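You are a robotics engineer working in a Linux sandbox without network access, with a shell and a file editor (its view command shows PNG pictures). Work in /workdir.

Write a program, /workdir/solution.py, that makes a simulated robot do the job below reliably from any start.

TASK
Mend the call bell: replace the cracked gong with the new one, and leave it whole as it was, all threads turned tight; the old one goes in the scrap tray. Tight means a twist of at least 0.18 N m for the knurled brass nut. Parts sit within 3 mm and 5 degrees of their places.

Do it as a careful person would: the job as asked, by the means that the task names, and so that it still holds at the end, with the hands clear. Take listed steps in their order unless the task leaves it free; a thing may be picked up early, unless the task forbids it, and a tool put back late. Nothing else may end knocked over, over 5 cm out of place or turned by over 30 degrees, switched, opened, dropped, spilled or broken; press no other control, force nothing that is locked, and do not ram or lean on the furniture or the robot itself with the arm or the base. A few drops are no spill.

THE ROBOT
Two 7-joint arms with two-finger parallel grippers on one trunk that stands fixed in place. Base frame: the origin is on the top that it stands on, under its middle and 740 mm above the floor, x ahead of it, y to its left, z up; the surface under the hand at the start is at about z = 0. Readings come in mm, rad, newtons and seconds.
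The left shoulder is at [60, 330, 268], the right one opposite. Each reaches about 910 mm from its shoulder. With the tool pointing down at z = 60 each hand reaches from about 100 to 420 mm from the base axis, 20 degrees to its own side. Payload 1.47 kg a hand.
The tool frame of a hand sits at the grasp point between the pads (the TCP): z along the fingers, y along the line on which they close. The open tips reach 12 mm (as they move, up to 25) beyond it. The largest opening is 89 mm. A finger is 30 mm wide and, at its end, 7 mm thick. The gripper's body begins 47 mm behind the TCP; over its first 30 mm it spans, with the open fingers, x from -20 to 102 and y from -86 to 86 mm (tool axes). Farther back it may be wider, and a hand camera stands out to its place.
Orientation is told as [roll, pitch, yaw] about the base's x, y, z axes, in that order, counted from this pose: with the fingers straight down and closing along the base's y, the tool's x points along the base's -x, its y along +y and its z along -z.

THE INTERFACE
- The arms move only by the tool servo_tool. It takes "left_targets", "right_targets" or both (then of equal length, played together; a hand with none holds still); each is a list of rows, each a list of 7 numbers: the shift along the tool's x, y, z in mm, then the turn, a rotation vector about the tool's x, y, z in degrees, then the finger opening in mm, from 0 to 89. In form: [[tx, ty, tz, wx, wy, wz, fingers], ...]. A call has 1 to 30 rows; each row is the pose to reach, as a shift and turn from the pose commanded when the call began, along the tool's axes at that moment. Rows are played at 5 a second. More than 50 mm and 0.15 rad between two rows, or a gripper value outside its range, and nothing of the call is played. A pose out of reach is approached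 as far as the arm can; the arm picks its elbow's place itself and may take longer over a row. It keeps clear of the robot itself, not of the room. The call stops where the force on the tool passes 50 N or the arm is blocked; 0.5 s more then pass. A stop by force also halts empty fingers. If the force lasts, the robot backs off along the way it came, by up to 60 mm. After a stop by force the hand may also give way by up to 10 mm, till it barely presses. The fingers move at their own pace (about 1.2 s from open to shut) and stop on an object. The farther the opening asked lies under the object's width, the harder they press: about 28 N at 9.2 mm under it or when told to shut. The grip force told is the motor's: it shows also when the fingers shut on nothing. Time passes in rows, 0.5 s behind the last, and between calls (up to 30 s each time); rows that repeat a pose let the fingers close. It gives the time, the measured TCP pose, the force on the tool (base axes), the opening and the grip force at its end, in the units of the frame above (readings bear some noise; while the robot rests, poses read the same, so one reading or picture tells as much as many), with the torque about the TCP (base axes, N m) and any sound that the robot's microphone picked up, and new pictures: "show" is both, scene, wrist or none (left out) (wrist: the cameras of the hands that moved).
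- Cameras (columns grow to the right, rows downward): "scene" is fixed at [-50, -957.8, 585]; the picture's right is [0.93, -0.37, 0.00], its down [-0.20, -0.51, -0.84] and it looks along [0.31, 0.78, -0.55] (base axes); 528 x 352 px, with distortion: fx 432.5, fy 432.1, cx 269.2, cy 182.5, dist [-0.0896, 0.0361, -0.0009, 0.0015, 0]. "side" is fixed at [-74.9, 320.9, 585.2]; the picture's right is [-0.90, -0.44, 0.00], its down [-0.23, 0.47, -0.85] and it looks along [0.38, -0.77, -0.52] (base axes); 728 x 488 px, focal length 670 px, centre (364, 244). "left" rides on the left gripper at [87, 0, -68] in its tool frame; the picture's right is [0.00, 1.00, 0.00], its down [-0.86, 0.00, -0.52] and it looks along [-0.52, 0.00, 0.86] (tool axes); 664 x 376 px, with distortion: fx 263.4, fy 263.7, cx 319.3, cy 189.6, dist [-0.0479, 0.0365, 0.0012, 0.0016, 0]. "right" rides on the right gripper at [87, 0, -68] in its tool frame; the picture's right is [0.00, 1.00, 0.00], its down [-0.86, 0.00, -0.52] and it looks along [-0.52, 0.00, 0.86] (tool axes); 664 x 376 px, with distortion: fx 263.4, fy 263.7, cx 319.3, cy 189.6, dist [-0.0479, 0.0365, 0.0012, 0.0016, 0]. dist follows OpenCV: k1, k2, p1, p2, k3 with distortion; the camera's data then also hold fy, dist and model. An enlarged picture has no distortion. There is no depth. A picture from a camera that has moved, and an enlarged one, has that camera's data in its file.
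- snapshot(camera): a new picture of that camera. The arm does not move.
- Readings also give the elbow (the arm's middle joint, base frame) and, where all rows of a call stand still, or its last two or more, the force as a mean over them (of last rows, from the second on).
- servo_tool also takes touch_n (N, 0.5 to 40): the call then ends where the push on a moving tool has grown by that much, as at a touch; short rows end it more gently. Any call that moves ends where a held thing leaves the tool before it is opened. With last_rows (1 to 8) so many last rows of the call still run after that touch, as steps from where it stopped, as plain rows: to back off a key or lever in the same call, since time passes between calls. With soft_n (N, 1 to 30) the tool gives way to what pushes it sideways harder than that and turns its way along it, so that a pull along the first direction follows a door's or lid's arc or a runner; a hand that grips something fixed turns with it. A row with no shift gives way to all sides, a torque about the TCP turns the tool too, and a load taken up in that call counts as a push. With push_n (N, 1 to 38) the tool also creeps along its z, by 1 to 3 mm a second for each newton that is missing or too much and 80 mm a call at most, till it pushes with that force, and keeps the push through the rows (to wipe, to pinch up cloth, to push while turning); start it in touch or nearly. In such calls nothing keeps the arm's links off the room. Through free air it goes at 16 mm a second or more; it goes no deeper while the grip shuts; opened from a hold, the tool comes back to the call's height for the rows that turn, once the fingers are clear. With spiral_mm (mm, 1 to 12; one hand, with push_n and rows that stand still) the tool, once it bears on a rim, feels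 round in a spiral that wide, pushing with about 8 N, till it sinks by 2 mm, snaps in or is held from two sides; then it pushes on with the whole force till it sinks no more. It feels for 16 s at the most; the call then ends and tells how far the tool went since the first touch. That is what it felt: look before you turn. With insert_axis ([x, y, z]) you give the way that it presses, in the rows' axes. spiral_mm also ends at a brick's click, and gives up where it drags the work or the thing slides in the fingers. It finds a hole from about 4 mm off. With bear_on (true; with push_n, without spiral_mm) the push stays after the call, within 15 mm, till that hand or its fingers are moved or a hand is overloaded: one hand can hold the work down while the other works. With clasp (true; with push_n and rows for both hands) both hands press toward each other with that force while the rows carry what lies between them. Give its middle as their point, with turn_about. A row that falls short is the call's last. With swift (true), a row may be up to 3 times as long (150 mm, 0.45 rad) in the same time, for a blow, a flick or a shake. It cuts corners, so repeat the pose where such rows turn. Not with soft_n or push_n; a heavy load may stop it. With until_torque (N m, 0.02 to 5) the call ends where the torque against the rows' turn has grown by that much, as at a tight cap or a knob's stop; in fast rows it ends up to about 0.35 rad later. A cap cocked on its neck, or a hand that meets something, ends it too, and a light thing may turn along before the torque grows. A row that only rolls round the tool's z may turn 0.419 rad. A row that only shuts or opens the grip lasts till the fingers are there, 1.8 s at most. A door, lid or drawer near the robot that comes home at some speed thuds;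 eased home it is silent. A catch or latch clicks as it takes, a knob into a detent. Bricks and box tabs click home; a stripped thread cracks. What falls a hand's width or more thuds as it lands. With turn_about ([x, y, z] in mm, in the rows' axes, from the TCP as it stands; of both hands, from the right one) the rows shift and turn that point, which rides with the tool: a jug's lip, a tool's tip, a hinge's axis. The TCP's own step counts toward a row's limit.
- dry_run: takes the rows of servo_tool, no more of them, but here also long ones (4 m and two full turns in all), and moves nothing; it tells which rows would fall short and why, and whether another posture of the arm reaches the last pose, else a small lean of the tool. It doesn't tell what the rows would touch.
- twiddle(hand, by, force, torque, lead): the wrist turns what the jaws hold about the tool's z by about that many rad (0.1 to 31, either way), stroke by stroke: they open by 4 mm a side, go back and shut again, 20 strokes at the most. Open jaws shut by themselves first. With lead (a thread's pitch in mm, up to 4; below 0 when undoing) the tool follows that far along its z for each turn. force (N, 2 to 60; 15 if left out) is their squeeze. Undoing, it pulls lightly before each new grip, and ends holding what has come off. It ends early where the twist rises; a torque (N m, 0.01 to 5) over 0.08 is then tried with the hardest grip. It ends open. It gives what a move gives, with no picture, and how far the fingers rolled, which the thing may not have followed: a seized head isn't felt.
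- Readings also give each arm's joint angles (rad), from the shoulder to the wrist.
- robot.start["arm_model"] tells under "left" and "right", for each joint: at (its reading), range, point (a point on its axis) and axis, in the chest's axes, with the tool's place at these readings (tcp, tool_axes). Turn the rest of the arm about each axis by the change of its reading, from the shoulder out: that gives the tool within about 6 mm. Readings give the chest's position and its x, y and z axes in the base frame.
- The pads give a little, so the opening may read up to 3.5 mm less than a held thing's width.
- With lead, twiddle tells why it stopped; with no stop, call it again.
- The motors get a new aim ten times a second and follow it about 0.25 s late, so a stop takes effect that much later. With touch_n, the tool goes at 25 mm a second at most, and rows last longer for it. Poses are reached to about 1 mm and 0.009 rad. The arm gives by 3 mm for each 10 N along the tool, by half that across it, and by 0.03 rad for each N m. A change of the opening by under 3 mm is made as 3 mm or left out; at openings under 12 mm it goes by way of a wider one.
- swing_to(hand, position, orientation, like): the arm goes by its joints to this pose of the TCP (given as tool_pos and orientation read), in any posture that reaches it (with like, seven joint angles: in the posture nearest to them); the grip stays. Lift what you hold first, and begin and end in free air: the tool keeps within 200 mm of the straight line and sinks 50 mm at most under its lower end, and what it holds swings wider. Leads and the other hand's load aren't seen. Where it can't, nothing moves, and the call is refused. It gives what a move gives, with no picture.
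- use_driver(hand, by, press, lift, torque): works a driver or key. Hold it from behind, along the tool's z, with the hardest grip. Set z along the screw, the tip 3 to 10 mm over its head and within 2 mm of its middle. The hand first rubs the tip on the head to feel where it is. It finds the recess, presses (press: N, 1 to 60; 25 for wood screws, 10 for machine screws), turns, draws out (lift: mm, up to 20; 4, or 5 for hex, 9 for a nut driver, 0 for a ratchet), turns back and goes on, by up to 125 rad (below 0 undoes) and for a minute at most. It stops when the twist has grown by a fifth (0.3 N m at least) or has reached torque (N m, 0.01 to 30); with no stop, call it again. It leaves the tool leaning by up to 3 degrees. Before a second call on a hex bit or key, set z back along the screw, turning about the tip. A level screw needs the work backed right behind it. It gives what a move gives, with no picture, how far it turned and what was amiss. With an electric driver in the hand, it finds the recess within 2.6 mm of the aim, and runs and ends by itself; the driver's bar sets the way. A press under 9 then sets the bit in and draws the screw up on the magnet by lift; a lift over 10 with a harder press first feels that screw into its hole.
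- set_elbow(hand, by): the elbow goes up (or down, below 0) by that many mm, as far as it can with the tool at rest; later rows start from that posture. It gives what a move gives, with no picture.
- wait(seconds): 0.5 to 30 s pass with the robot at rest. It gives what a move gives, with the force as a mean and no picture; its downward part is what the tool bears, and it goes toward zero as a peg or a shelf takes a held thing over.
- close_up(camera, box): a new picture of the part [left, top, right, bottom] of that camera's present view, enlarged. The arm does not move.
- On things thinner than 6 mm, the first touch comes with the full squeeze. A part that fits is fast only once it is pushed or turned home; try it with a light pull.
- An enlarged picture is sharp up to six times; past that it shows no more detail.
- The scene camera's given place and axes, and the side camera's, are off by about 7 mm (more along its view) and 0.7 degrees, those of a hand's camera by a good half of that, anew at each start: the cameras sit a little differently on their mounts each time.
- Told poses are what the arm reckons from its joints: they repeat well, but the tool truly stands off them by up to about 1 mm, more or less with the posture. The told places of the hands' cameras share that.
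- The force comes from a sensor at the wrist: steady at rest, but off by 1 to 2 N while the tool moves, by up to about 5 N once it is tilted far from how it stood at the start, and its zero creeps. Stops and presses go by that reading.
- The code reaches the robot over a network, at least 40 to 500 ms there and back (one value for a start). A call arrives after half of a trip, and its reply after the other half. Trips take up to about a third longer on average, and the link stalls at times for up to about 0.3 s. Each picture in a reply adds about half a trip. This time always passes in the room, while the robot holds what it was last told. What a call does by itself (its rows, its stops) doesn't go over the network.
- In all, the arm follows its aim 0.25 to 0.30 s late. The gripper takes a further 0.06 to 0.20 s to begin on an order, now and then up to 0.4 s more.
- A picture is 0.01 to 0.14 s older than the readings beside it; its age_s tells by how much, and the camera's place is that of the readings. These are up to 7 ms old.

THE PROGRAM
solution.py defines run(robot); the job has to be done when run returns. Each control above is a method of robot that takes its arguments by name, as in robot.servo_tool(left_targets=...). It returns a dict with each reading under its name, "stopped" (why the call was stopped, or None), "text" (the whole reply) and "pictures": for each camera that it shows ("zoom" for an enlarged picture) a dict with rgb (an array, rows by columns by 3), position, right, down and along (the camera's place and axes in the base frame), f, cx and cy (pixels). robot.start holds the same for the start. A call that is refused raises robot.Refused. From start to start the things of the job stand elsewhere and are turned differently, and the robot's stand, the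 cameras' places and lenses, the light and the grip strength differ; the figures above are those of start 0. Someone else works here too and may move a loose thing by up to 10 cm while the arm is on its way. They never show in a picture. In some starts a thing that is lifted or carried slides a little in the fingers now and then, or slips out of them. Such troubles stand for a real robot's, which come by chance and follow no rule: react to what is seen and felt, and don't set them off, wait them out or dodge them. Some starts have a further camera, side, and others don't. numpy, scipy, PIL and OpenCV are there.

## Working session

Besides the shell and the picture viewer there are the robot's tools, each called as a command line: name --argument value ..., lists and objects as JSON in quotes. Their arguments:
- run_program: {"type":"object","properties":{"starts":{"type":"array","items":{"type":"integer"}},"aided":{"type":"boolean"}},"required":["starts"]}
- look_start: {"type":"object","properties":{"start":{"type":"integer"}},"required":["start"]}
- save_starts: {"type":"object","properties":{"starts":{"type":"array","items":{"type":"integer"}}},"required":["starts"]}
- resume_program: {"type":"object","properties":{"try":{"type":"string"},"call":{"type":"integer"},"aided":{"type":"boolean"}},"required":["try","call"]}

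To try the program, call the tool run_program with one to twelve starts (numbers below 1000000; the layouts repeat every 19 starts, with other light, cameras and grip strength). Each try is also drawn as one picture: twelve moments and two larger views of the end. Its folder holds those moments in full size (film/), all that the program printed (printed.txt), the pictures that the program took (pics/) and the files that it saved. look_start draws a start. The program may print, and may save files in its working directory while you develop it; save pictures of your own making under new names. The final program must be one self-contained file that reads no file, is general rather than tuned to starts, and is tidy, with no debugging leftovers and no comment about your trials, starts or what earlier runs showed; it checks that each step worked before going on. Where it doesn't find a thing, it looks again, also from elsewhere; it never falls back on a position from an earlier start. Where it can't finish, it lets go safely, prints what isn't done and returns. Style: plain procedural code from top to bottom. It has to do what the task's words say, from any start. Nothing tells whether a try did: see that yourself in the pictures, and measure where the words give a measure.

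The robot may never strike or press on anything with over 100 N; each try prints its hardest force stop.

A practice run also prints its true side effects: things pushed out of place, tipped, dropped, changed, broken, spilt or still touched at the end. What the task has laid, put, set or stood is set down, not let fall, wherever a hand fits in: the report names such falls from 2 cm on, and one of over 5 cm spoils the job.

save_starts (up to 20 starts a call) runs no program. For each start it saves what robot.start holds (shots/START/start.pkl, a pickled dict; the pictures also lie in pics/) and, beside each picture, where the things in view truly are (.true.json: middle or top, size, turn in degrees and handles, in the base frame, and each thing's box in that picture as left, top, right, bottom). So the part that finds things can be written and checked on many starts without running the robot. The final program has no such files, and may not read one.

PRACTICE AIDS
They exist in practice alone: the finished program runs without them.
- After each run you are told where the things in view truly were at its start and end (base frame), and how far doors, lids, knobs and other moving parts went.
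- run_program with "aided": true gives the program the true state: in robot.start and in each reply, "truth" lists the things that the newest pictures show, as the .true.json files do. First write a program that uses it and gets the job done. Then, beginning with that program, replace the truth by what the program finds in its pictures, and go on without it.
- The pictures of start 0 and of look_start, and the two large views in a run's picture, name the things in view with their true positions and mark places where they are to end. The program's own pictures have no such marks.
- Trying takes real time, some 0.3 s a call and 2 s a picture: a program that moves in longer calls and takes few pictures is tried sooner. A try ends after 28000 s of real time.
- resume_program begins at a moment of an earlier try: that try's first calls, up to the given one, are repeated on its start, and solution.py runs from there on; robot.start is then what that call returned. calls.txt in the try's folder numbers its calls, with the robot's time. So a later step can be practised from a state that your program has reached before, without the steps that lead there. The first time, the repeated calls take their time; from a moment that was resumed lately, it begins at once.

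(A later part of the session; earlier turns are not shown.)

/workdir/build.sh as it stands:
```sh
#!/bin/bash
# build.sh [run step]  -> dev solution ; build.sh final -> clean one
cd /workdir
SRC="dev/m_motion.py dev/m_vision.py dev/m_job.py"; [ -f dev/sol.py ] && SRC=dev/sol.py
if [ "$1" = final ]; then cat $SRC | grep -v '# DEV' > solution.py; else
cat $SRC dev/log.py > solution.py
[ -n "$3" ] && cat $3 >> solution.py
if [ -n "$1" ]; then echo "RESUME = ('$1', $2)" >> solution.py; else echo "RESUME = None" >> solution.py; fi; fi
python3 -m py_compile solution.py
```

```bash
cd /workdir && sed -n 400,800p dev/m_job.py; cat dev/log.py; cat summ.py; cat lg.sh
```

```text
    hand, name = job["worker"], job["held"]["name"]
    pose = pose_of(job, hand)
    near_post = apart(pose, job["bell"]) < PARTS[name]["width"] / 2 + 20
    height = max(PLUNGER_TOP + 33, pose[2]) if near_post else pose[2] + 8
    need(not feel_to(job, hand, height, 5, 6), f"the {name} does not lift off")


def pick_up(job, name):
    """Take a loose part; return False, with the hand clear, if it is not where it was."""
    hand, part, lie = job["worker"], PARTS[name], job["loose"][name]
    opening = part["width"] + FINGER_PLAY
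    azimuths = lie[3] + np.arange(-360, 361, 180) if lie[4] % 180 else azimuths_at(job, lie)
    options = []
    for azimuth in azimuths:
        for tilt in (0, -8, 8, -16, 16, -24, 24, -36, 36, 54):
            righting = tilt_to_right(name, lie, azimuth, tilt)
            cost = 0.02 * abs(azimuth - pose_of(job, hand)[3]) + 0.4 * abs(tilt)
            cost += 2 * max(righting - 54, -36 - righting, 0)
            options += [(cost + abs(aside), grasp_pose(name, lie, azimuth, tilt, aside))
                        for aside in ((0,) if tilt else (0, -8, 8))]
    tree = obstacles(job, set(job["loose"]) - {name}, [bell_points(job)])
    grasp = best_pose(job, options, tree, hand_points(opening), 12, 0.8) - lie
    job["tried"].append(lie + grasp)
    travel(job, raised(lie + grasp, max(TRAVEL_Z, (lie + grasp)[2] + 45)), opening)
    if not see_loose(job, name, 9):
        return False
    pose = job["loose"][name] + grasp
    go(job, hand, [raised(pose, pose[2] + 40 if apart(pose, job["bell"]) > 80 else TRAVEL_Z)])
    go(job, hand, [pose], step=5, pause=2, touch_n=4)
    if not see_loose(job, name, 4):
        feel_to(job, hand, pose[2] + 40, 5, 10)
        return False
    settle(job, hand, job["loose"][name] + grasp)
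    need(abs(set_fingers(job, hand, 0) - part["width"]) < 2.5, f"the fingers did not close on the {name}")
    note_held(job, name, job["loose"][name])
    lift(job)
    job["tried"].pop()
    return True


def placing_pose(job, place, floor, azimuth):
    """The hand that stands the held part on a level, upright or else on its side."""
    held, part = job["held"], PARTS[job["held"]["name"]]
    tilt = min((held["tilt"] + turn for turn in range(-180, 181, 90)),
               key=lambda tilt: abs(tilt - 9) + 0.4 * abs(tilt - held["tilt"]))
    tilt = np.clip(tilt, -36, 54)
    lie = np.array([0, 0, 0, azimuth, tilt - held["tilt"]])
    height = on_axis(lie, part["height"] / 2)[2] - solid(part["shape"], lie, 180.0)[:, 2].min()
    middle = np.array([place[0], place[1], floor + height])
    return np.array([*(middle - attitude(azimuth, tilt) @ held["middle"]), azimuth, tilt])


def let_go(job):
    """Open the fingers and draw the hand straight up."""
    hand = job["worker"]
    job["held"] = None
    width = reading(job, hand, "gripper_width")
    if width > job["opening"][hand] + 3:
        set_fingers(job, hand, width + 13)
    pose = pose_of(job, hand)
    go(job, hand, [raised(pose, TRAVEL_Z)], step=20, pause=2)


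def set_down(job, pose, floor):
    """Lower the held part till it stands; return whether it is then seen standing upright."""
    hand, name = job["worker"], job["held"]["name"]
    job["tried"].append(pose)
    travel(job, raised(pose, pose[2] + 38))
    touched = feel_to(job, hand, pose[2] + 10, 5, 3) or feel_to(job, hand, pose[2] - 8, 1.5, 2)
    need(touched and pose_of(job, hand)[2] - pose[2] < 12, f"the {name} came down on something else")
    job["loose"][name] = upright(held_pose(job), floor)
    let_go(job)
    job["tried"].pop()
    return see_loose(job, name, 7)


def park(job):
    """Set the held part on a free spot near the bell, out of the holder's lane."""
    hand, held = job["worker"], job["held"]
    part, here = PARTS[held["name"]], pose_of(job, hand)
    lane = holding_pose(job, job["lane"], 15, 12)
    holder = lane[:3] + hand_points(HOLD_OPENING) @ attitude(*lane[3:]).T
    tree = obstacles(job, job["loose"], [bell_points(job), holder])
    in_hand = (solid(part["shape"], held_pose(job)) - here[:3]) @ tool_axes(job, hand)
    points = np.vstack([hand_points(part["width"] + FINGER_PLAY), in_hand])
    stance = placing_pose(job, [0, 0], 0, 0)
    topples = abs(stance[4] - held["tilt"]) > 30
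    options = []
    for distance in range(85, 240, 15):
        for angle in range(-100, 101, 10) if job["way back"] else range(0, 360, 10):
            place = job["bell"] + distance * heading(job["lane"] + angle)
            if apart(place, shoulder(job, hand)) < 222:
                continue
            for azimuth in azimuths_at(job, place, 30):
                across = abs(abs(azimuth - arm_bearing(job, hand, place)) - 90)
                if (topples and across > 1) or (job["way back"] and abs(wrap(azimuth - job["lane"])) > 45):
                    continue
                cost = 0.05 * (distance + apart(place, here)) + 0.06 * abs(azimuth - here[3])
                options.append((cost, np.array([*(place + stance[0] * heading(azimuth)), stance[2],
                                                azimuth, stance[4]])))
    return set_down(job, best_pose(job, options, tree, points, 26, 6), 0.0)


# ---------------------------------------------------------------- taking the bell apart

def grip_on_post(job, name, azimuth):
    """Close the fingers on a part on the post; return the wrist's force and twist before that."""
    hand, part = job["worker"], PARTS[name]
    job["opening"][hand] = part["width"] + FINGER_PLAY
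    pose = grasp_pose(name, upright(job["bell"], job["post"][name]), azimuth)
    go(job, hand, [raised(pose, pose_of(job, hand)[2])], pause=2)
    go(job, hand, [pose], step=5, pause=2, touch_n=5)
    need(check_bell(job, 0.3) and apart(job["bell"], pose) < 3, "the bell has moved")
    settle(job, hand, np.array([*job["bell"], *pose[2:]]))
    idle = reading(job, hand, "force"), reading(job, hand, "ft_torque")[2]
    need(abs(set_fingers(job, hand, 0) - part["width"]) < 2, f"the fingers did not close on the {name}")
    return idle


def pull_cap(job):
    hand = job["worker"]
    hold_base(job, 10, 18)
    hover_over_bell(job, job["azimuth"], PARTS["cap"]["width"] + FINGER_PLAY)
    idle, _ = grip_on_post(job, "cap", job["azimuth"])
    start, height = pose_of(job, hand)[2], job["post"]["cap"]
    for _ in range(12):
        nudge(job, hand, 2 * UP, rows=2)
        if pose_of(job, hand)[2] > start + 7:
            break
    need(reading(job, hand, "gripper_width") > 15, "the fingers slid off the cap")
    need(idle[2] - reading(job, hand, "force")[2] < 6, "the cap does not come off")
    note_held(job, "cap", upright(job["bell"], height + pose_of(job, hand)[2] - start))


def turn_nut(job, step, limit):
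    """Turn the nut by one stroke or up to a twist; return the greatest twist on the way."""
    hand, greatest = job["worker"], 0.0
    _, idle = grip_on_post(job, "nut", job["azimuth"] + 18 * np.sign(step))
    for _ in range(36 // abs(step)):
        nudge(job, hand, roll=step, rows=2)
        greatest = max(greatest, np.sign(step) * (reading(job, hand, "ft_torque")[2] - idle))
        if greatest > limit:
            break
    set_fingers(job, hand, PARTS["nut"]["width"] + FINGER_PLAY)
    print("TWIST", round(greatest, 3))  # DEV
    return greatest


def unscrew_nut(job):
    hand, opening = job["worker"], PARTS["nut"]["width"] + FINGER_PLAY
    hold_base(job, 20, 14)
    hover_over_bell(job, job["azimuth"], opening)
    need(any(turn_nut(job, -6, 0.6) < 0.1 for _ in range(5)), "the nut does not come loose")
    release_base(job)
    hover_over_bell(job, job["azimuth"], opening)
    grip_on_post(job, "nut", job["azimuth"])
    under_tcp = pose_of(job, hand)[2] - job["post"]["nut"]
    stopped = None
    while not stopped and pose_of(job, hand)[2] - under_tcp < THREAD_START + 5:
        stopped = call(job, "twiddle", hand=hand, by=-31, force=25, lead=-THREAD_PITCH)["stopped"]
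    need("come off" in (stopped or ""), "the nut does not come off")
    note_held(job, "nut", upright(pose_of(job, hand), pose_of(job, hand)[2] - under_tcp))


def fetch(job, name):
    """Get a part into the hand, wherever it is."""
    for _ in range(4):
        if name in job["post"]:
            hover_over_bell(job, job["azimuth"], PARTS[name]["width"] + FINGER_PLAY)
            if not see_on_post(job, name):
                continue
            if job["post"][name] < PARTS[name]["seat"] + (3.5 if "gong" in name or name == "collar" else 1):
                job["post"][name] = PARTS[name]["seat"]
            if name == "cap":
                pull_cap(job)
            elif name == "nut":
                unscrew_nut(job)
            else:
                grip_on_post(job, name, job["azimuth"])
                note_held(job, name, upright(job["bell"], job["post"][name]))
            job["held"]["square"] = False
            lift(job)
            return
        release_base(job)
        if name not in job["loose"]:
            locate(job, name)
        if name in job["loose"] and pick_up(job, name):
            return
    need(False, f"the {name} is not where it was seen")


def put_aside(job, name):
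    """Stand a part upright on a free spot; one that lies wrongly takes several turns of the hand."""
    for _ in range(5):
        fetch(job, name)
        if park(job):
            return
    need(False, f"the {name} does not stand upright")


def clear_lane(job):
    """Move loose parts away if they leave the holder no way to the bell."""
    if choose_lane(job, job["loose"]) > 7:
        return
    room = choose_lane(job, [])
    for name in list(job["loose"]):
        if name != "cracked gong" and lane_room(job, [job["lane"]], [name])[0] < min(room, 7):
            put_aside(job, name)


def scrap_gong(job):
    hand, name = job["worker"], "cracked gong"
    find_tray(job)
    fetch(job, name)
    middle = job["tray"].mean(axis=0)
    options = [(0.03 * abs(azimuth - pose_of(job, hand)[3]), placing_pose(job, middle, TRAY_FLOOR, azimuth))
               for azimuth in azimuths_at(job, middle)]
    tree = obstacles(job, job["loose"], [bell_points(job)])
    pose = best_pose(job, options, tree, hand_points(PARTS[name]["width"] + FINGER_PLAY), 10, 0.5)
    if not set_down(job, pose, TRAY_FLOOR):
        locate(job, name)
    find_tray(job)
    need(name in job["loose"] and in_tray(job, job["loose"][name], 26), "the cracked gong is not in the tray")


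# ---------------------------------------------------------------- putting the bell together

def held_square(job):
    """Whether the picture shows the held part where the fingers took it."""
    hand, held = job["worker"], job["held"]
    part, pose = PARTS[held["name"]], held_pose(job)
    view = close_view(job, on_axis(pose, part["height"] / 2), part["width"] / 2 + 14)
    seen = trace(view, part["shape"], pose, 3)
    slide = (seen["pose"] - pose)[:3] @ tool_axes(job, hand)
    print("INHAND", held["name"], slide.round(2), round(seen["share"], 2), round(seen["swell"], 2))  # DEV
    if seen["share"] < 0.5 or np.linalg.norm(slide) > 1.8:
        return False
    held["middle"] = held["middle"] + slide * [0.5, 1, 0]
    return True


def thread_on(job, name, height):
    """Take a part squarely and lower it over the post till its foot is at that height."""
    hand = job["worker"]
    for _ in range(6):
        fetch(job, name)
        if job["held"]["square"]:
            break
        park(job)
    need(job["held"], f"the {name} cannot be taken squarely")
    angle = arm_bearing(job, hand, job["bell"])
    azimuth = np.clip(pose_of(job, hand)[3], angle - ROLL_LIMIT, angle + ROLL_LIMIT)
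    travel(job, placing_pose(job, job["bell"], PLUNGER_TOP + 12, azimuth))
    if not check_bell(job, 0.35):
        respot_bell(job, wide_view(job))
        need(False, "the bell has moved")
    need(held_square(job), f"the {name} has slid in the fingers")
    settle(job, hand, placing_pose(job, job["bell"], PLUNGER_TOP + 4, azimuth))
    target = placing_pose(job, job["bell"], height, azimuth)
    feel_to(job, hand, target[2] - 4, 2, 3)
    for _ in range(2):
        print("LANDED", name, (pose_of(job, hand) - target)[:3].round(2))  # DEV
        if pose_of(job, hand)[2] > target[2] + 1.3:
            nudge(job, hand, push_n=8, spiral_mm=3)
    need(pose_of(job, hand)[2] < target[2] + 2, f"the {name} does not go down the post")
    job["post"][name] = height
    job["held"] = None


def check_seated(job, name, tolerance):
    let_go(job)
    angle = arm_bearing(job, job["worker"], job["bell"])
    azimuth = np.clip(pose_of(job, job["worker"])[3], angle - ROLL_LIMIT, angle + ROLL_LIMIT)
    hover_over_bell(job, azimuth, PARTS[name]["width"] + FINGER_PLAY)
    need(see_on_post(job, name) and abs(job["post"][name] - PARTS[name]["seat"]) < tolerance,
         f"the {name} is not on its seat")
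    job["post"][name] = PARTS[name]["seat"]


def fit_loose(job, name):
    thread_on(job, name, PARTS[name]["seat"])
    check_seated(job, name, 3.5)


def screw_nut(job):
    hand = job["worker"]
    thread_on(job, "nut", THREAD_START)
    left = (THREAD_START - PARTS["nut"]["seat"] + 1) / THREAD_PITCH * 2 * np.pi
    while left > 0.5:
        reply = call(job, "twiddle", hand=hand, by=min(left, 31), force=25, lead=THREAD_PITCH, torque=0.08)
        left = 0 if reply["stopped"] else left - max(float(reply["fingers rolled"]), 1)
    check_seated(job, "nut", 1.5)


def tighten_nut(job):
    clear_lane(job)
    hold_base(job, 20, 11)
    hover_over_bell(job, job["azimuth"], PARTS["nut"]["width"] + FINGER_PLAY)
    firm = 0
    for _ in range(8):
        firm += turn_nut(job, 3, TWIST_AIM) > TWIST_LEAST
        if firm == 2:
            break
    release_base(job)
    need(firm == 2, "the nut is not tight")


def fit_cap(job):
    """Set the cap on the plunger and press it home with the shut finger tips."""
    hand = job["worker"]
    job["snapped"] = False
    thread_on(job, "cap", PARTS["cap"]["seat"] + 1)
    check_seated(job, "cap", 3)
    top = PARTS["cap"]["seat"] + PARTS["cap"]["height"] + tip_length(0)
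    set_fingers(job, hand, 0)
    settle(job, hand, np.array([*job["bell"], top + 7, pose_of(job, hand)[3], 0]))
    idle = reading(job, hand, "force")
    feel_to(job, hand, top - 2, 1, 4)
    for _ in range(15):
        push = reading(job, hand, "force") - idle
        if job["snapped"] or push[2] > 38 or pose_of(job, hand)[2] < top - 6:
            break
        nudge(job, hand, [*(0.12 * push[:2]), -1.5], rows=2)
    nudge(job, hand, 20 * UP, rows=3)
    need(job["snapped"], "the cap does not snap home")
    check_seated(job, "cap", 1.5)


# ---------------------------------------------------------------- the job

def free_hands(job):
    """Put down what the worker holds and get both hands clear of the bell."""
    hand = job["worker"]
    if not hand:
        return
    try:
        if job["held"]:
            lift(job)
            park(job)
    except (RuntimeError, job["robot"].Refused):
        if job["held"]:
            job["last seen"][job["held"]["name"]] = pose_of(job, hand)
            job["held"] = None
            feel_to(job, hand, 20, 4, 3)
    let_go(job)
    release_base(job)


def attempt(job, step, *arguments):
    """Do a step; return whether it worked."""
    try:
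        step(job, *arguments)
        return True
    except (RuntimeError, job["robot"].Refused) as trouble:
        print(f"Trouble: {trouble}.")
        dev_trouble(job)  # DEV
        return False


def withdraw(job):
    hand = job["worker"]
    if hand:
        travel(job, rest_pose(job, hand, arm_bearing(job, hand, job["bell"])))


def run(robot):
    job = {
        "robot": robot, "now": dict(robot.start), "arms": robot.start["arm_model"],
        "worker": None, "holder": None, "opening": {"left": 89, "right": 89}, "mount": np.zeros(6),
        "post": {name: part["seat"] for name, part in PARTS.items() if name != "new gong"},
        "loose": {}, "held": None, "last seen": {}, "tried": [], "way back": [], "snapped": False,
    }
    steps = [
        ("find the bell", find_bell),
        ("survey the table", survey),
        ("clear the way to the bell", clear_lane),
        ("take off the cap", put_aside, "cap"),
        ("take off the nut", put_aside, "nut"),
        ("take off the collar", put_aside, "collar"),
        ("put the cracked gong in the scrap tray", scrap_gong),
        ("fit the new gong", fit_loose, "new gong"),
        ("fit the collar", fit_loose, "collar"),
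        ("screw on the nut", screw_nut),
        ("tighten the nut", tighten_nut),
        ("press on the cap", fit_cap),
    ]
    for index, (_, *step) in enumerate(steps):
        if dev_step(job, index, step[0], step[1:]): continue  # DEV
        for _ in range(6):
            if attempt(job, *step):
                break
            attempt(job, free_hands)
        else:
            attempt(job, withdraw)
            print("Not done: " + "; ".join(left[0] for left in steps[index:]) + ".")
            return
    attempt(job, withdraw)
    print("The bell is mended and the cracked gong is in the scrap tray.")


import builtins, pickle, os
_LOG = open('log.txt', 'w')
def print(*a, **k):
    builtins.print(*a, **k, file=_LOG, flush=True)
    if a and str(a[0]).startswith(('Trouble', 'Not', 'The bell')): builtins.print(*[str(x)[:150] for x in a])

class Logged:
    def __init__(self, robot):
        self.r = robot; self.start = robot.start; self.Refused = robot.Refused; self.n = 0; self.truth = {}
        self.note(robot.start)
    def note(self, r):
        T = r.get('truth')
        if T:
            T = T['things'] if isinstance(T, dict) else T
            new = {t['name']: (t['centre'], t['yaw'], t['tilt']) for t in T if t['name'] in ('gong','cracked gong','red collar','knurled brass nut','cream plunger cap','black bell base','scrap tray')}
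            ch = {k: v for k, v in new.items() if self.truth.get(k) != v}
            if ch: print('      TRUE', '; '.join(f"{k.replace('knurled brass ','').replace('cream plunger ','').replace('black bell ','')} {[int(x) for x in v[0]]} y{v[1]:.0f} t{v[2]}" for k, v in ch.items()))
            self.truth.update(new)
    def __getattr__(self, name):
        def f(**kw):
            self.n += 1
            r = getattr(self.r, name)(**kw)
            if name in ('snapshot', 'close_up'):
                print(f'   #{self.n} {name} {kw}')
                self.note(r)
                return r
            if name == 'dry_run':
                print(f'   #{self.n} dry_run', r['text'][:160].replace('\n', ' / '))
                return r
            ex = ' / '.join(l for l in r['text'].split('\n') if not l.startswith(('left_', 'right_', 'chest', 'clock', 'truth', 'right joints', 'left joints')))
            ex = ex.replace("the force on the tool changed by as much as was asked; the commanded pose now lies on the row's line, as far along as the tool got", 'touch')
            hs = [kw['hand']] if 'hand' in kw else [h for h in ('left', 'right') if h + '_targets' in kw] or ['left', 'right']
            for h in hs:
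                p = ' '.join('%.1f' % x for x in pose_of({'now': r, 'arms': self.start['arm_model']}, h))
                print(f'   #{self.n} {name[:2]} {h[0]} t{r["clock"]:.0f}', p, 'F', *r[h + '_force'], 'Tz', r[h + '_ft_torque'][2], 'w', r[h + '_gripper_width'], 'g', round(r[h + '_grip_force']), '|', ex.replace('; the commanded pose is now the measured one', '')[:330])
            self.note(r)
            return r
        return f

def dev_step(job, index, step, arguments):
    if RESUME and index < RESUME[1]: return True
    if RESUME and index == RESUME[1]:
        d = pickle.load(open(f'/workdir/{RESUME[0]}/job{index}.pkl', 'rb'))
        job['robot'].n = d.pop('n'); job['robot'].start = pickle.load(open(f'/workdir/{RESUME[0]}/start.pkl', 'rb'))
        job.update(d)
        call(job, 'wait', seconds=0.5)
    if not os.path.exists('start.pkl'): pickle.dump(job['robot'].start, open('start.pkl', 'wb'))
    pickle.dump({**{k: (v.astype(np.float32) if k == 'clutter' else v) for k, v in job.items() if k not in ('robot', 'now')}, 'n': job['robot'].n}, open(f'job{index}.pkl', 'wb'))
    print('STEP', index, step.__name__, *arguments, 'after call', job['robot'].n)
    if 'experiment' in globals(): return experiment(job, index)
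    return False

def dev_trouble(job):
    for c in ('scene', job.get('worker') or 'right'): job['robot'].snapshot(camera=c)
    job['troubles'] = job.get('troubles', 0) + 1
    if job['troubles'] > 7: raise SystemExit

_run = run
def run(robot):
    try: _run(Logged(robot))
    except SystemExit: pass
import sys,re,glob
for d in sorted(sum([glob.glob('runs/'+a+'*') for a in sys.argv[1:]],[])):
    print('==',d); base=None; last=''; step=''; out=[]; nut=None; by=None; snug=None
    for l in open(d+'/log.txt'):
        if l.startswith('STEP'):
            step=l.split()[1]
            if 'tighten' in l and nut is not None: snug=nut-by
            if 'fit_cap' in l and snug is not None: out.append('past-snug %d'%((snug-(nut-by)+180)%360-180))
        if l.startswith('   #'): last=' '.join(l.split()[:3])+(' spiral' if 'first touch' in l else '')
        m=re.search(r'nut \[[^]]*\] y(-?\d+)',l)
        if m and 'TRUE' in l: nut=int(m[1])
        m=re.search(r'base \[(-?\d+), (-?\d+), (\d+)\] y(-?\d+) t(\d+)',l)
        if m:
            b=list(map(int,m.groups())); by=b[3]
            if base and (abs(b[0]-base[0])+abs(b[1]-base[1])>=3 or abs(b[3]-base[3])>=4 or b[4]>1 or b[2]>41):
                out.append(f's{step} {last} base{[x-y for x,y in zip(b,base)]}'); base=b
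            base=base or b
        if l.startswith('TWIST'): out.append('T'+l.split()[1])
        if l.startswith('Trouble'): out.append(f's{step} {last} '+l.strip())
        if l.startswith('INHAND'): out.append(re.sub(r'\s+',' ',l[7:].strip()))
        if l.startswith('LIE'): out.append(l.strip())
        if 'heard' in l and not re.search(r'heard: (pop|snap)\s*$',l): out.append(last+' '+l[l.index('heard'):].strip()[:30])
    print(' | '.join(out))
#!/bin/bash
# lg.sh run from to
grep -v "close_up\|snapshot\|  skew" runs/$1/log.txt | awk -v a=$2 -v b=${3:-9999} '/^   #/{n=substr($1,2)+0} n>=a&&n<=b' | cut -c1-${4:-260}
```

```bash
cd /workdir && ./build.sh && echo built
```

```text
built
```

run_program --starts '[57,58,59,61,63,64,66,69,70,71,72,73]' --aided true

```text
start 57: the program ran to its end; ended at 2666 s after 923 calls; force stops 0; side effects: none; picture: runs/030_start57/film.png
truly, at the start (base frame, mm): gong middle [199.0, -174.0, 13.0], turned -5.0 degrees; red collar middle [270.0, -280.0, 51.0], turned -90.0 degrees; knurled brass nut middle [270.0, -280.0, 61.0], turned -90.0 degrees; cream plunger cap middle [270.0, -280.0, 77.0], turned -90.0 degrees; cracked gong middle [270.0, -280.0, 34.0], turned -90.0 degrees; scrap top [303.0, -461.0, 4.0], turned -60.0 degrees; scrap tray middle [303.0, -461.0, 15.0], turned -60.0 degrees; brown cover frame middle [300.0, 95.0, 5.0], turned -3.0 degrees; call bell leaflet middle [512.0, -314.0, 133.0], turned -86.0 degrees; black bell base middle [270.0, -280.0, 40.0], turned -90.0 degrees; red lens middle [310.0, 225.0, 6.0], turned -90.0 degrees; green fuse carrier middle [390.0, 250.0, 11.0], turned -91.0 degrees
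truly, at the end (base frame, mm): gong middle [266.0, -285.0, 34.0], turned 38.0 degrees; red collar middle [303.0, -457.0, 9.0], turned -83.0 degrees; knurled brass nut middle [190.0, -77.0, 5.0], turned -57.0 degrees; cream plunger cap middle [372.0, -362.0, 7.0], turned -126.0 degrees; cracked gong middle [303.0, -462.0, 17.0], turned -84.0 degrees; scrap top [303.0, -461.0, 4.0], turned -60.0 degrees; black bell base middle [267.0, -285.0, 40.0], turned -85.0 degrees; call bell leaflet middle [512.0, -314.0, 133.0], turned -86.0 degrees; brown fan knob middle [195.0, 225.0, 7.0], turned -92.0 degrees; red lens middle [310.0, 225.0, 6.0], turned -90.0 degrees; brown cover frame middle [300.0, 95.0, 5.0], turned -3.0 degrees; green fuse carrier middle [390.0, 250.0, 11.0], turned -91.0 degrees; scrap tray middle [303.0, -461.0, 15.0], turned -60.0 degrees
Trouble: the collar is not in sight.
Trouble: the collar is not in sight.
Trouble: the collar is not in sight.
Trouble: the collar is not in sight.
Trouble: the collar is not in sight.
Trouble: the collar is not in sight.
Not done: fit the collar; screw on the nut; tighten the nut; press on the cap.

start 58: the program ran to its end; ended at 758 s after 282 calls; force stops 0; side effects: none; picture: runs/030_start58/film.png
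truly, at the start (base frame, mm): gong middle [264.0, -218.0, 13.0], turned -156.0 degrees; red collar middle [270.0, -430.0, 51.0], turned -90.0 degrees; knurled brass nut middle [270.0, -430.0, 61.0], turned -90.0 degrees; cream plunger cap middle [270.0, -430.0, 77.0], turned -90.0 degrees; cracked gong middle [270.0, -430.0, 34.0], turned -90.0 degrees; scrap top [298.0, -643.0, 4.0], turned -105.0 degrees; green fuse carrier middle [390.0, 100.0, 11.0], turned -91.0 degrees; brown cover frame middle [300.0, -55.0, 5.0], turned -3.0 degrees; switch board leaflet middle [569.0, 300.0, 133.0], turned -90.0 degrees; brown fan knob middle [195.0, 75.0, 7.0], turned -92.0 degrees; scrap tray middle [298.0, -643.0, 15.0], turned -105.0 degrees
truly, at the end (base frame, mm): gong middle [270.0, -429.0, 34.0], turned -151.0 degrees; red collar middle [270.0, -429.0, 51.0], turned -71.0 degrees; knurled brass nut middle [270.0, -429.0, 61.0], turned -53.0 degrees; cream plunger cap middle [270.0, -429.0, 77.0], turned -86.0 degrees; cracked gong middle [297.0, -644.0, 17.0], turned -86.0 degrees; scrap top [298.0, -643.0, 4.0], turned -105.0 degrees; black bell base middle [270.0, -429.0, 40.0], turned -85.0 degrees; brown fan knob middle [195.0, 75.0, 7.0], turned -92.0 degrees; red lens middle [310.0, 75.0, 6.0], turned -90.0 degrees; green fuse carrier middle [390.0, 100.0, 11.0], turned -91.0 degrees; call bell leaflet middle [559.0, -522.0, 133.0], turned -90.0 degrees; scrap tray middle [298.0, -643.0, 15.0], turned -105.0 degrees; brown cover frame middle [300.0, -55.0, 5.0], turned -3.0 degrees; switch board leaflet middle [569.0, 300.0, 133.0], turned -90.0 degrees
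The bell is mended and the cracked gong is in the scrap tray.

start 59: the program ran to its end; ended at 1838 s after 744 calls; force stops 0; side effects: none; picture: runs/030_start59/film.png
truly, at the start (base frame, mm): gong middle [173.0, -156.0, 13.0], turned -145.0 degrees; red collar middle [320.0, -280.0, 51.0], turned -90.0 degrees; knurled brass nut middle [320.0, -280.0, 61.0], turned -90.0 degrees; cream plunger cap middle [320.0, -280.0, 77.0], turned -90.0 degrees; cracked gong middle [320.0, -280.0, 34.0], turned -90.0 degrees; scrap top [314.0, -439.0, 4.0], turned -91.0 degrees; scrap tray middle [314.0, -439.0, 15.0], turned -91.0 degrees; brown cover frame middle [350.0, 95.0, 5.0], turned -3.0 degrees; black bell base middle [320.0, -280.0, 40.0], turned -90.0 degrees; call bell leaflet middle [549.0, -290.0, 133.0], turned -92.0 degrees; red lens middle [360.0, 225.0, 6.0], turned -90.0 degrees; green fuse carrier middle [440.0, 250.0, 11.0], turned -91.0 degrees; brown fan knob middle [245.0, 225.0, 7.0], turned -92.0 degrees
truly, at the end (base frame, mm): gong middle [320.0, -280.0, 34.0], turned -150.0 degrees; red collar middle [311.0, -437.0, 9.0], turned -96.0 degrees; knurled brass nut middle [403.0, -337.0, 5.0], turned -85.0 degrees; cream plunger cap middle [312.0, -402.0, 11.0], turned -102.0 degrees; cracked gong middle [317.0, -436.0, 23.0], turned -43.0 degrees; scrap top [317.0, -432.0, 4.0], turned -88.0 degrees; black bell base middle [319.0, -281.0, 40.0], turned -90.0 degrees; brown fan knob middle [245.0, 225.0, 7.0], turned -92.0 degrees; call bell leaflet middle [549.0, -290.0, 133.0], turned -92.0 degrees; scrap tray middle [317.0, -432.0, 15.0], turned -88.0 degrees; brown cover frame middle [350.0, 95.0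, 5.0], turned -3.0 degrees; red lens middle [360.0, 225.0, 6.0], turned -90.0 degrees; green fuse carrier middle [440.0, 250.0, 11.0], turned -91.0 degrees
Trouble: the collar is not in sight.
Trouble: the right hand met something.
Trouble: the collar is not in sight.
Trouble: the collar is not in sight.
Trouble: the collar is not in sight.
Trouble: the collar is not in sight.
Not done: fit the collar; screw on the nut; tighten the nut; press on the cap.

start 61: the program ran to its end; ended at 1040 s after 380 calls; force stops 0; side effects: none; picture: runs/030_start61/film.png
truly, at the start (base frame, mm): gong middle [340.0, -224.0, 13.0], turned -38.0 degrees; red collar middle [270.0, -330.0, 51.0], turned -90.0 degrees; knurled brass nut middle [270.0, -330.0, 61.0], turned -90.0 degrees; cream plunger cap middle [270.0, -330.0, 77.0], turned -90.0 degrees; cracked gong middle [270.0, -330.0, 34.0], turned -90.0 degrees; scrap top [286.0, -509.0, 4.0], turned -121.0 degrees; brown cover frame middle [300.0, 45.0, 5.0], turned -3.0 degrees; call bell leaflet middle [514.0, -418.0, 133.0], turned -91.0 degrees; green fuse carrier middle [390.0, 200.0, 11.0], turned -91.0 degrees; scrap tray middle [286.0, -509.0, 15.0], turned -121.0 degrees; black bell base middle [270.0, -330.0, 40.0], turned -90.0 degrees
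truly, at the end (base frame, mm): gong middle [269.0, -330.0, 34.0], turned -39.0 degrees; red collar middle [269.0, -330.0, 51.0], turned 80.0 degrees; knurled brass nut middle [268.0, -330.0, 61.0], turned -40.0 degrees; cream plunger cap middle [268.0, -330.0, 77.0], turned -68.0 degrees; cracked gong middle [287.0, -517.0, 17.0], turned -75.0 degrees; scrap top [288.0, -511.0, 4.0], turned -121.0 degrees; black bell base middle [268.0, -330.0, 40.0], turned -88.0 degrees; brown fan knob middle [195.0, 175.0, 7.0], turned -92.0 degrees; red lens middle [310.0, 175.0, 6.0], turned -90.0 degrees; call bell leaflet middle [515.0, -419.0, 133.0], turned -91.0 degrees; brown cover frame middle [300.0, 45.0, 5.0], turned -3.0 degrees; green fuse carrier middle [390.0, 200.0, 11.0], turned -91.0 degrees; scrap tray middle [288.0, -511.0, 15.0], turned -121.0 degrees
Trouble: the collar is not on its seat.
Trouble: the collar came down on something else.
Trouble: the right hand met something.
The bell is mended and the cracked gong is in the scrap tray.

start 63: the program ran to its end; ended at 867 s after 323 calls; force stops 0; side effects: none; picture: runs/030_start63/film.png
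truly, at the start (base frame, mm): gong middle [248.0, -229.0, 13.0], turned 176.0 degrees; red collar middle [320.0, -330.0, 51.0], turned -90.0 degrees; knurled brass nut middle [320.0, -330.0, 61.0], turned -90.0 degrees; cream plunger cap middle [320.0, -330.0, 77.0], turned -90.0 degrees; cracked gong middle [320.0, -330.0, 34.0], turned -90.0 degrees; scrap top [263.0, -503.0, 4.0], turned -75.0 degrees; call bell leaflet middle [549.0, -452.0, 133.0], turned -90.0 degrees; scrap tray middle [263.0, -503.0, 15.0], turned -75.0 degrees; brown cover frame middle [350.0, 45.0, 5.0], turned -3.0 degrees; black bell base middle [320.0, -330.0, 40.0], turned -90.0 degrees; green fuse carrier middle [440.0, 200.0, 11.0], turned -91.0 degrees; red lens middle [360.0, 175.0, 6.0], turned -90.0 degrees; brown fan knob middle [245.0, 175.0, 7.0], turned -92.0 degrees
truly, at the end (base frame, mm): gong middle [318.0, -337.0, 34.0], turned -177.0 degrees; red collar middle [317.0, -337.0, 51.0], turned -93.0 degrees; knurled brass nut middle [318.0, -337.0, 61.0], turned -76.0 degrees; cream plunger cap middle [318.0, -337.0, 77.0], turned -79.0 degrees; cracked gong middle [261.0, -505.0, 17.0], turned -90.0 degrees; scrap top [263.0, -503.0, 4.0], turned -75.0 degrees; black bell base middle [318.0, -337.0, 40.0], turned -91.0 degrees; brown fan knob middle [245.0, 175.0, 7.0], turned -92.0 degrees; red lens middle [360.0, 175.0, 6.0], turned -90.0 degrees; scrap tray middle [263.0, -503.0, 15.0], turned -75.0 degrees; call bell leaflet middle [549.0, -452.0, 133.0], turned -90.0 degrees; brown cover frame middle [350.0, 45.0, 5.0], turned -3.0 degrees; green fuse carrier middle [440.0, 200.0, 11.0], turned -91.0 degrees
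The bell is mended and the cracked gong is in the scrap tray.

start 64: the program ran to its end; ended at 969 s after 322 calls; force stops 0; side effects: none; picture: runs/030_start64/film.png
truly, at the start (base frame, mm): gong middle [352.0, -177.0, 13.0], turned -51.0 degrees; red collar middle [320.0, -330.0, 51.0], turned -90.0 degrees; knurled brass nut middle [320.0, -330.0, 61.0], turned -90.0 degrees; cream plunger cap middle [320.0, -330.0, 77.0], turned -90.0 degrees; cracked gong middle [320.0, -330.0, 34.0], turned -90.0 degrees; scrap top [288.0, -542.0, 4.0], turned -112.0 degrees; brown cover frame middle [350.0, 45.0, 5.0], turned -3.0 degrees; scrap tray middle [288.0, -542.0, 15.0], turned -112.0 degrees; call bell leaflet middle [586.0, -357.0, 133.0], turned -94.0 degrees; black bell base middle [320.0, -330.0, 40.0], turned -90.0 degrees; red lens middle [360.0, 175.0, 6.0], turned -90.0 degrees; green fuse carrier middle [440.0, 200.0, 11.0], turned -91.0 degrees; brown fan knob middle [245.0, 175.0, 7.0], turned -92.0 degrees
truly, at the end (base frame, mm): gong middle [317.0, -330.0, 34.0], turned -87.0 degrees; red collar middle [316.0, -330.0, 51.0], turned -68.0 degrees; knurled brass nut middle [316.0, -330.0, 61.0], turned -104.0 degrees; cream plunger cap middle [316.0, -330.0, 77.0], turned -103.0 degrees; cracked gong middle [287.0, -544.0, 17.0], turned -67.0 degrees; scrap top [288.0, -542.0, 4.0], turned -112.0 degrees; black bell base middle [316.0, -330.0, 40.0], turned -98.0 degrees; brown fan knob middle [245.0, 175.0, 7.0], turned -92.0 degrees; red lens middle [360.0, 175.0, 6.0], turned -90.0 degrees; brown cover frame middle [350.0, 45.0, 5.0], turned -3.0 degrees; call bell leaflet middle [586.0, -357.0, 133.0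], turned -94.0 degrees; scrap tray middle [288.0, -542.0, 15.0], turned -112.0 degrees; green fuse carrier middle [440.0, 200.0, 11.0], turned -91.0 degrees
The bell is mended and the cracked gong is in the scrap tray.

start 66: the program ran to its end; ended at 634 s after 294 calls; force stops 0; side effects: none; picture: runs/030_start66/film.png
truly, at the start (base frame, mm): gong middle [191.0, -35.0, 13.0], turned 101.0 degrees; red collar middle [270.0, -230.0, 51.0], turned -90.0 degrees; knurled brass nut middle [270.0, -230.0, 61.0], turned -90.0 degrees; cream plunger cap middle [270.0, -230.0, 77.0], turned -90.0 degrees; cracked gong middle [270.0, -230.0, 34.0], turned -90.0 degrees; scrap top [277.0, -385.0, 4.0], turned -101.0 degrees; call bell leaflet middle [498.0, -294.0, 133.0], turned -88.0 degrees; brown cover frame middle [300.0, 145.0, 5.0], turned -3.0 degrees; black bell base middle [270.0, -230.0, 40.0], turned -90.0 degrees; scrap tray middle [277.0, -385.0, 15.0], turned -101.0 degrees; green fuse carrier middle [390.0, 300.0, 11.0], turned -91.0 degrees
truly, at the end (base frame, mm): gong middle [270.0, -231.0, 34.0], turned 97.0 degrees; knurled brass nut middle [104.0, -107.0, 5.0], turned -60.0 degrees; cream plunger cap middle [350.0, -290.0, 7.0], turned -106.0 degrees; cracked gong middle [263.0, -371.0, 17.0], turned -85.0 degrees; scrap top [262.0, -370.0, 4.0], turned -98.0 degrees; black bell base middle [270.0, -232.0, 40.0], turned -82.0 degrees; brown cover frame middle [300.0, 145.0, 5.0], turned -3.0 degrees; call bell leaflet middle [498.0, -294.0, 133.0], turned -88.0 degrees; brown fan knob middle [195.0, 275.0, 7.0], turned -92.0 degrees; red lens middle [310.0, 275.0, 6.0], turned -90.0 degrees; scrap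 tray middle [262.0, -370.0, 15.0], turned -98.0 degrees; green fuse carrier middle [390.0, 300.0, 11.0], turned -91.0 degrees
Trouble: the right hand met something.
Trouble: the right hand met something.
Trouble: the right hand met something.
Trouble: the right hand met something.
Trouble: the right hand met something.
Trouble: the fingers did not close on the collar.
Not done: fit the collar; screw on the nut; tighten the nut; press on the cap.

start 69: the program ran to its end; ended at 912 s after 328 calls; force stops 0; side effects: none; picture: runs/030_start69/film.png
truly, at the start (base frame, mm): gong middle [388.0, -194.0, 13.0], turned -47.0 degrees; red collar middle [320.0, -380.0, 51.0], turned -90.0 degrees; knurled brass nut middle [320.0, -380.0, 61.0], turned -90.0 degrees; cream plunger cap middle [320.0, -380.0, 77.0], turned -90.0 degrees; cracked gong middle [320.0, -380.0, 34.0], turned -90.0 degrees; scrap top [273.0, -526.0, 4.0], turned -107.0 degrees; brown cover frame middle [350.0, -5.0, 5.0], turned -3.0 degrees; scrap tray middle [273.0, -526.0, 15.0], turned -107.0 degrees; black bell base middle [320.0, -380.0, 40.0], turned -90.0 degrees; call bell leaflet middle [608.0, -372.0, 133.0], turned -91.0 degrees; red lens middle [360.0, 125.0, 6.0], turned -90.0 degrees; brown fan knob middle [245.0, 125.0, 7.0], turned -92.0 degrees; green fuse carrier middle [440.0, 150.0, 11.0], turned -91.0 degrees
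truly, at the end (base frame, mm): gong middle [321.0, -380.0, 34.0], turned -50.0 degrees; red collar middle [320.0, -381.0, 51.0], turned -41.0 degrees; knurled brass nut middle [320.0, -381.0, 61.0], turned 8.0 degrees; cream plunger cap middle [320.0, -381.0, 77.0], turned -104.0 degrees; cracked gong middle [272.0, -525.0, 17.0], turned -98.0 degrees; scrap top [273.0, -526.0, 4.0], turned -107.0 degrees; black bell base middle [320.0, -381.0, 40.0], turned -92.0 degrees; brown fan knob middle [245.0, 125.0, 7.0], turned -92.0 degrees; scrap tray middle [273.0, -526.0, 15.0], turned -107.0 degrees; red lens middle [360.0, 125.0, 6.0], turned -90.0 degrees; brown cover frame middle [350.0, -5.0, 5.0], turned -3.0 degrees; call bell leaflet middle [608.0, -372.0, 133.0], turned -91.0 degrees; green fuse carrier middle [440.0, 150.0, 11.0], turned -91.0 degrees
Trouble: the right hand met something.
The bell is mended and the cracked gong is in the scrap tray.

start 70: the program ran to its end; ended at 861 s after 306 calls; force stops 0; side effects: none; picture: runs/030_start70/film.png
truly, at the start (base frame, mm): gong middle [247.0, -246.0, 13.0], turned 15.0 degrees; red collar middle [270.0, -380.0, 51.0], turned -90.0 degrees; knurled brass nut middle [270.0, -380.0, 61.0], turned -90.0 degrees; cream plunger cap middle [270.0, -380.0, 77.0], turned -90.0 degrees; cracked gong middle [270.0, -380.0, 34.0], turned -90.0 degrees; scrap top [253.0, -584.0, 4.0], turned -89.0 degrees; brown cover frame middle [300.0, -5.0, 5.0], turned -3.0 degrees; green fuse carrier middle [390.0, 150.0, 11.0], turned -91.0 degrees; red lens middle [310.0, 125.0, 6.0], turned -90.0 degrees; brown fan knob middle [195.0, 125.0, 7.0], turned -92.0 degrees; scrap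 tray middle [253.0, -584.0, 15.0], turned -89.0 degrees; switch board leaflet middle [569.0, 350.0, 133.0], turned -90.0 degrees
truly, at the end (base frame, mm): gong middle [268.0, -381.0, 34.0], turned -16.0 degrees; red collar middle [267.0, -381.0, 51.0], turned -71.0 degrees; knurled brass nut middle [268.0, -381.0, 61.0], turned -86.0 degrees; cream plunger cap middle [268.0, -381.0, 77.0], turned -87.0 degrees; cracked gong middle [252.0, -586.0, 17.0], turned -99.0 degrees; scrap top [253.0, -584.0, 4.0], turned -89.0 degrees; black bell base middle [268.0, -381.0, 40.0], turned -91.0 degrees; brown fan knob middle [195.0, 125.0, 7.0], turned -92.0 degrees; red lens middle [310.0, 125.0, 6.0], turned -90.0 degrees; green fuse carrier middle [390.0, 150.0, 11.0], turned -91.0 degrees; call bell leaflet middle [541.0, -492.0, 133.0], turned -83.0 degrees; brown cover frame middle [300.0, -5.0, 5.0], turned -3.0 degrees; scrap tray middle [253.0, -584.0, 15.0], turned -89.0 degrees; switch board leaflet middle [569.0, 350.0, 133.0], turned -90.0 degrees
The bell is mended and the cracked gong is in the scrap tray.

start 71: the program ran to its end; ended at 911 s after 363 calls; force stops 0; side effects: none; picture: runs/030_start71/film.png
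truly, at the start (base frame, mm): gong middle [250.0, 252.0, 13.0], turned 164.0 degrees; red collar middle [220.0, 120.0, 51.0], turned -90.0 degrees; knurled brass nut middle [220.0, 120.0, 61.0], turned -90.0 degrees; cream plunger cap middle [220.0, 120.0, 77.0], turned -90.0 degrees; cracked gong middle [220.0, 120.0, 34.0], turned -90.0 degrees; scrap top [162.0, -45.0, 4.0], turned -121.0 degrees; green fuse carrier middle [340.0, 650.0, 11.0], turned -91.0 degrees; brown cover frame middle [250.0, 495.0, 5.0], turned -3.0 degrees; call bell leaflet middle [487.0, 112.0, 133.0], turned -86.0 degrees; black bell base middle [220.0, 120.0, 40.0], turned -90.0 degrees; switch board leaflet middle [519.0, 850.0, 133.0], turned -90.0 degrees; scrap tray middle [162.0, -45.0, 15.0], turned -121.0 degrees
truly, at the end (base frame, mm): gong middle [219.0, 127.0, 34.0], turned 135.0 degrees; red collar middle [219.0, 127.0, 51.0], turned -152.0 degrees; knurled brass nut middle [219.0, 128.0, 61.0], turned -123.0 degrees; cream plunger cap middle [219.0, 128.0, 77.0], turned -102.0 degrees; cracked gong middle [164.0, -22.0, 17.0], turned -125.0 degrees; scrap top [160.0, -27.0, 4.0], turned -120.0 degrees; black bell base middle [219.0, 128.0, 40.0], turned -106.0 degrees; scrap tray middle [160.0, -27.0, 15.0], turned -120.0 degrees; call bell leaflet middle [487.0, 112.0, 133.0], turned -86.0 degrees
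Trouble: the right hand met something.
Trouble: the right hand met something.
The bell is mended and the cracked gong is in the scrap tray.

start 72: the program ran to its end; ended at 1160 s after 518 calls; force stops 0; side effects: none; picture: runs/030_start72/film.png
truly, at the start (base frame, mm): gong middle [343.0, -238.0, 13.0], turned 98.0 degrees; red collar middle [270.0, -380.0, 51.0], turned -90.0 degrees; knurled brass nut middle [270.0, -380.0, 61.0], turned -90.0 degrees; cream plunger cap middle [270.0, -380.0, 77.0], turned -90.0 degrees; cracked gong middle [270.0, -380.0, 34.0], turned -90.0 degrees; scrap top [306.0, -521.0, 4.0], turned -96.0 degrees; call bell leaflet middle [538.0, -386.0, 133.0], turned -94.0 degrees; black bell base middle [270.0, -380.0, 40.0], turned -90.0 degrees; scrap tray middle [306.0, -521.0, 15.0], turned -96.0 degrees; brown cover frame middle [300.0, -5.0, 5.0], turned -3.0 degrees; red lens middle [310.0, 125.0, 6.0], turned -90.0 degrees; green fuse carrier middle [390.0, 150.0, 11.0], turned -91.0 degrees
truly, at the end (base frame, mm): gong middle [269.0, -380.0, 34.0], turned 106.0 degrees; red collar middle [269.0, -380.0, 52.0], turned -18.0 degrees; knurled brass nut middle [308.0, -489.0, 9.0], turned -57.0 degrees; cream plunger cap middle [369.0, -400.0, 7.0], turned -71.0 degrees; cracked gong middle [308.0, -519.0, 22.0], turned -94.0 degrees; scrap top [306.0, -521.0, 4.0], turned -96.0 degrees; black bell base middle [269.0, -380.0, 40.0], turned -88.0 degrees; brown fan knob middle [195.0, 125.0, 7.0], turned -92.0 degrees; red lens middle [310.0, 125.0, 6.0], turned -90.0 degrees; call bell leaflet middle [538.0, -386.0, 133.0], turned -94.0 degrees; scrap tray middle [306.0, -521.0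, 15.0], turned -96.0 degrees; green fuse carrier middle [390.0, 150.0, 11.0], turned -91.0 degrees; brown cover frame middle [300.0, -5.0, 5.0], turned -3.0 degrees
Trouble: the right hand met something.
Trouble: the right hand met something.
Trouble: the right hand met something.
Trouble: the right hand met something.
Trouble: the nut is not where it was seen.
Trouble: the nut is not in sight.
Trouble: the right hand met something.
Not done: screw on the nut; tighten the nut; press on the cap.

start 73: the program ran to its end; ended at 822 s after 288 calls; force stops 0; side effects: none; picture: runs/030_start73/film.png
truly, at the start (base frame, mm): gong middle [238.0, 0.0, 13.0], turned -145.0 degrees; red collar middle [270.0, -230.0, 51.0], turned -90.0 degrees; knurled brass nut middle [270.0, -230.0, 61.0], turned -90.0 degrees; cream plunger cap middle [270.0, -230.0, 77.0], turned -90.0 degrees; cracked gong middle [270.0, -230.0, 34.0], turned -90.0 degrees; scrap top [319.0, -404.0, 4.0], turned -97.0 degrees; call bell leaflet middle [538.0, -282.0, 133.0], turned -92.0 degrees; scrap tray middle [319.0, -404.0, 15.0], turned -97.0 degrees; black bell base middle [270.0, -230.0, 40.0], turned -90.0 degrees; brown cover frame middle [300.0, 145.0, 5.0], turned -3.0 degrees
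truly, at the end (base frame, mm): gong middle [268.0, -232.0, 34.0], turned -158.0 degrees; red collar middle [267.0, -233.0, 51.0], turned -47.0 degrees; knurled brass nut middle [267.0, -233.0, 61.0], turned 64.0 degrees; cream plunger cap middle [267.0, -233.0, 77.0], turned -75.0 degrees; cracked gong middle [320.0, -406.0, 17.0], turned -51.0 degrees; scrap top [319.0, -404.0, 4.0], turned -97.0 degrees; black bell base middle [267.0, -233.0, 40.0], turned -97.0 degrees; red lens middle [310.0, 275.0, 6.0], turned -90.0 degrees; brown fan knob middle [195.0, 275.0, 7.0], turned -92.0 degrees; brown cover frame middle [300.0, 145.0, 5.0], turned -3.0 degrees; green fuse carrier middle [390.0, 300.0, 11.0], turned -91.0 degrees; call bell leaflet middle [538.0, -282.0, 133.0], turned -92.0 degrees; scrap tray middle [319.0, -404.0, 15.0], turned -97.0 degrees
The bell is mended and the cracked gong is in the scrap tray.
```

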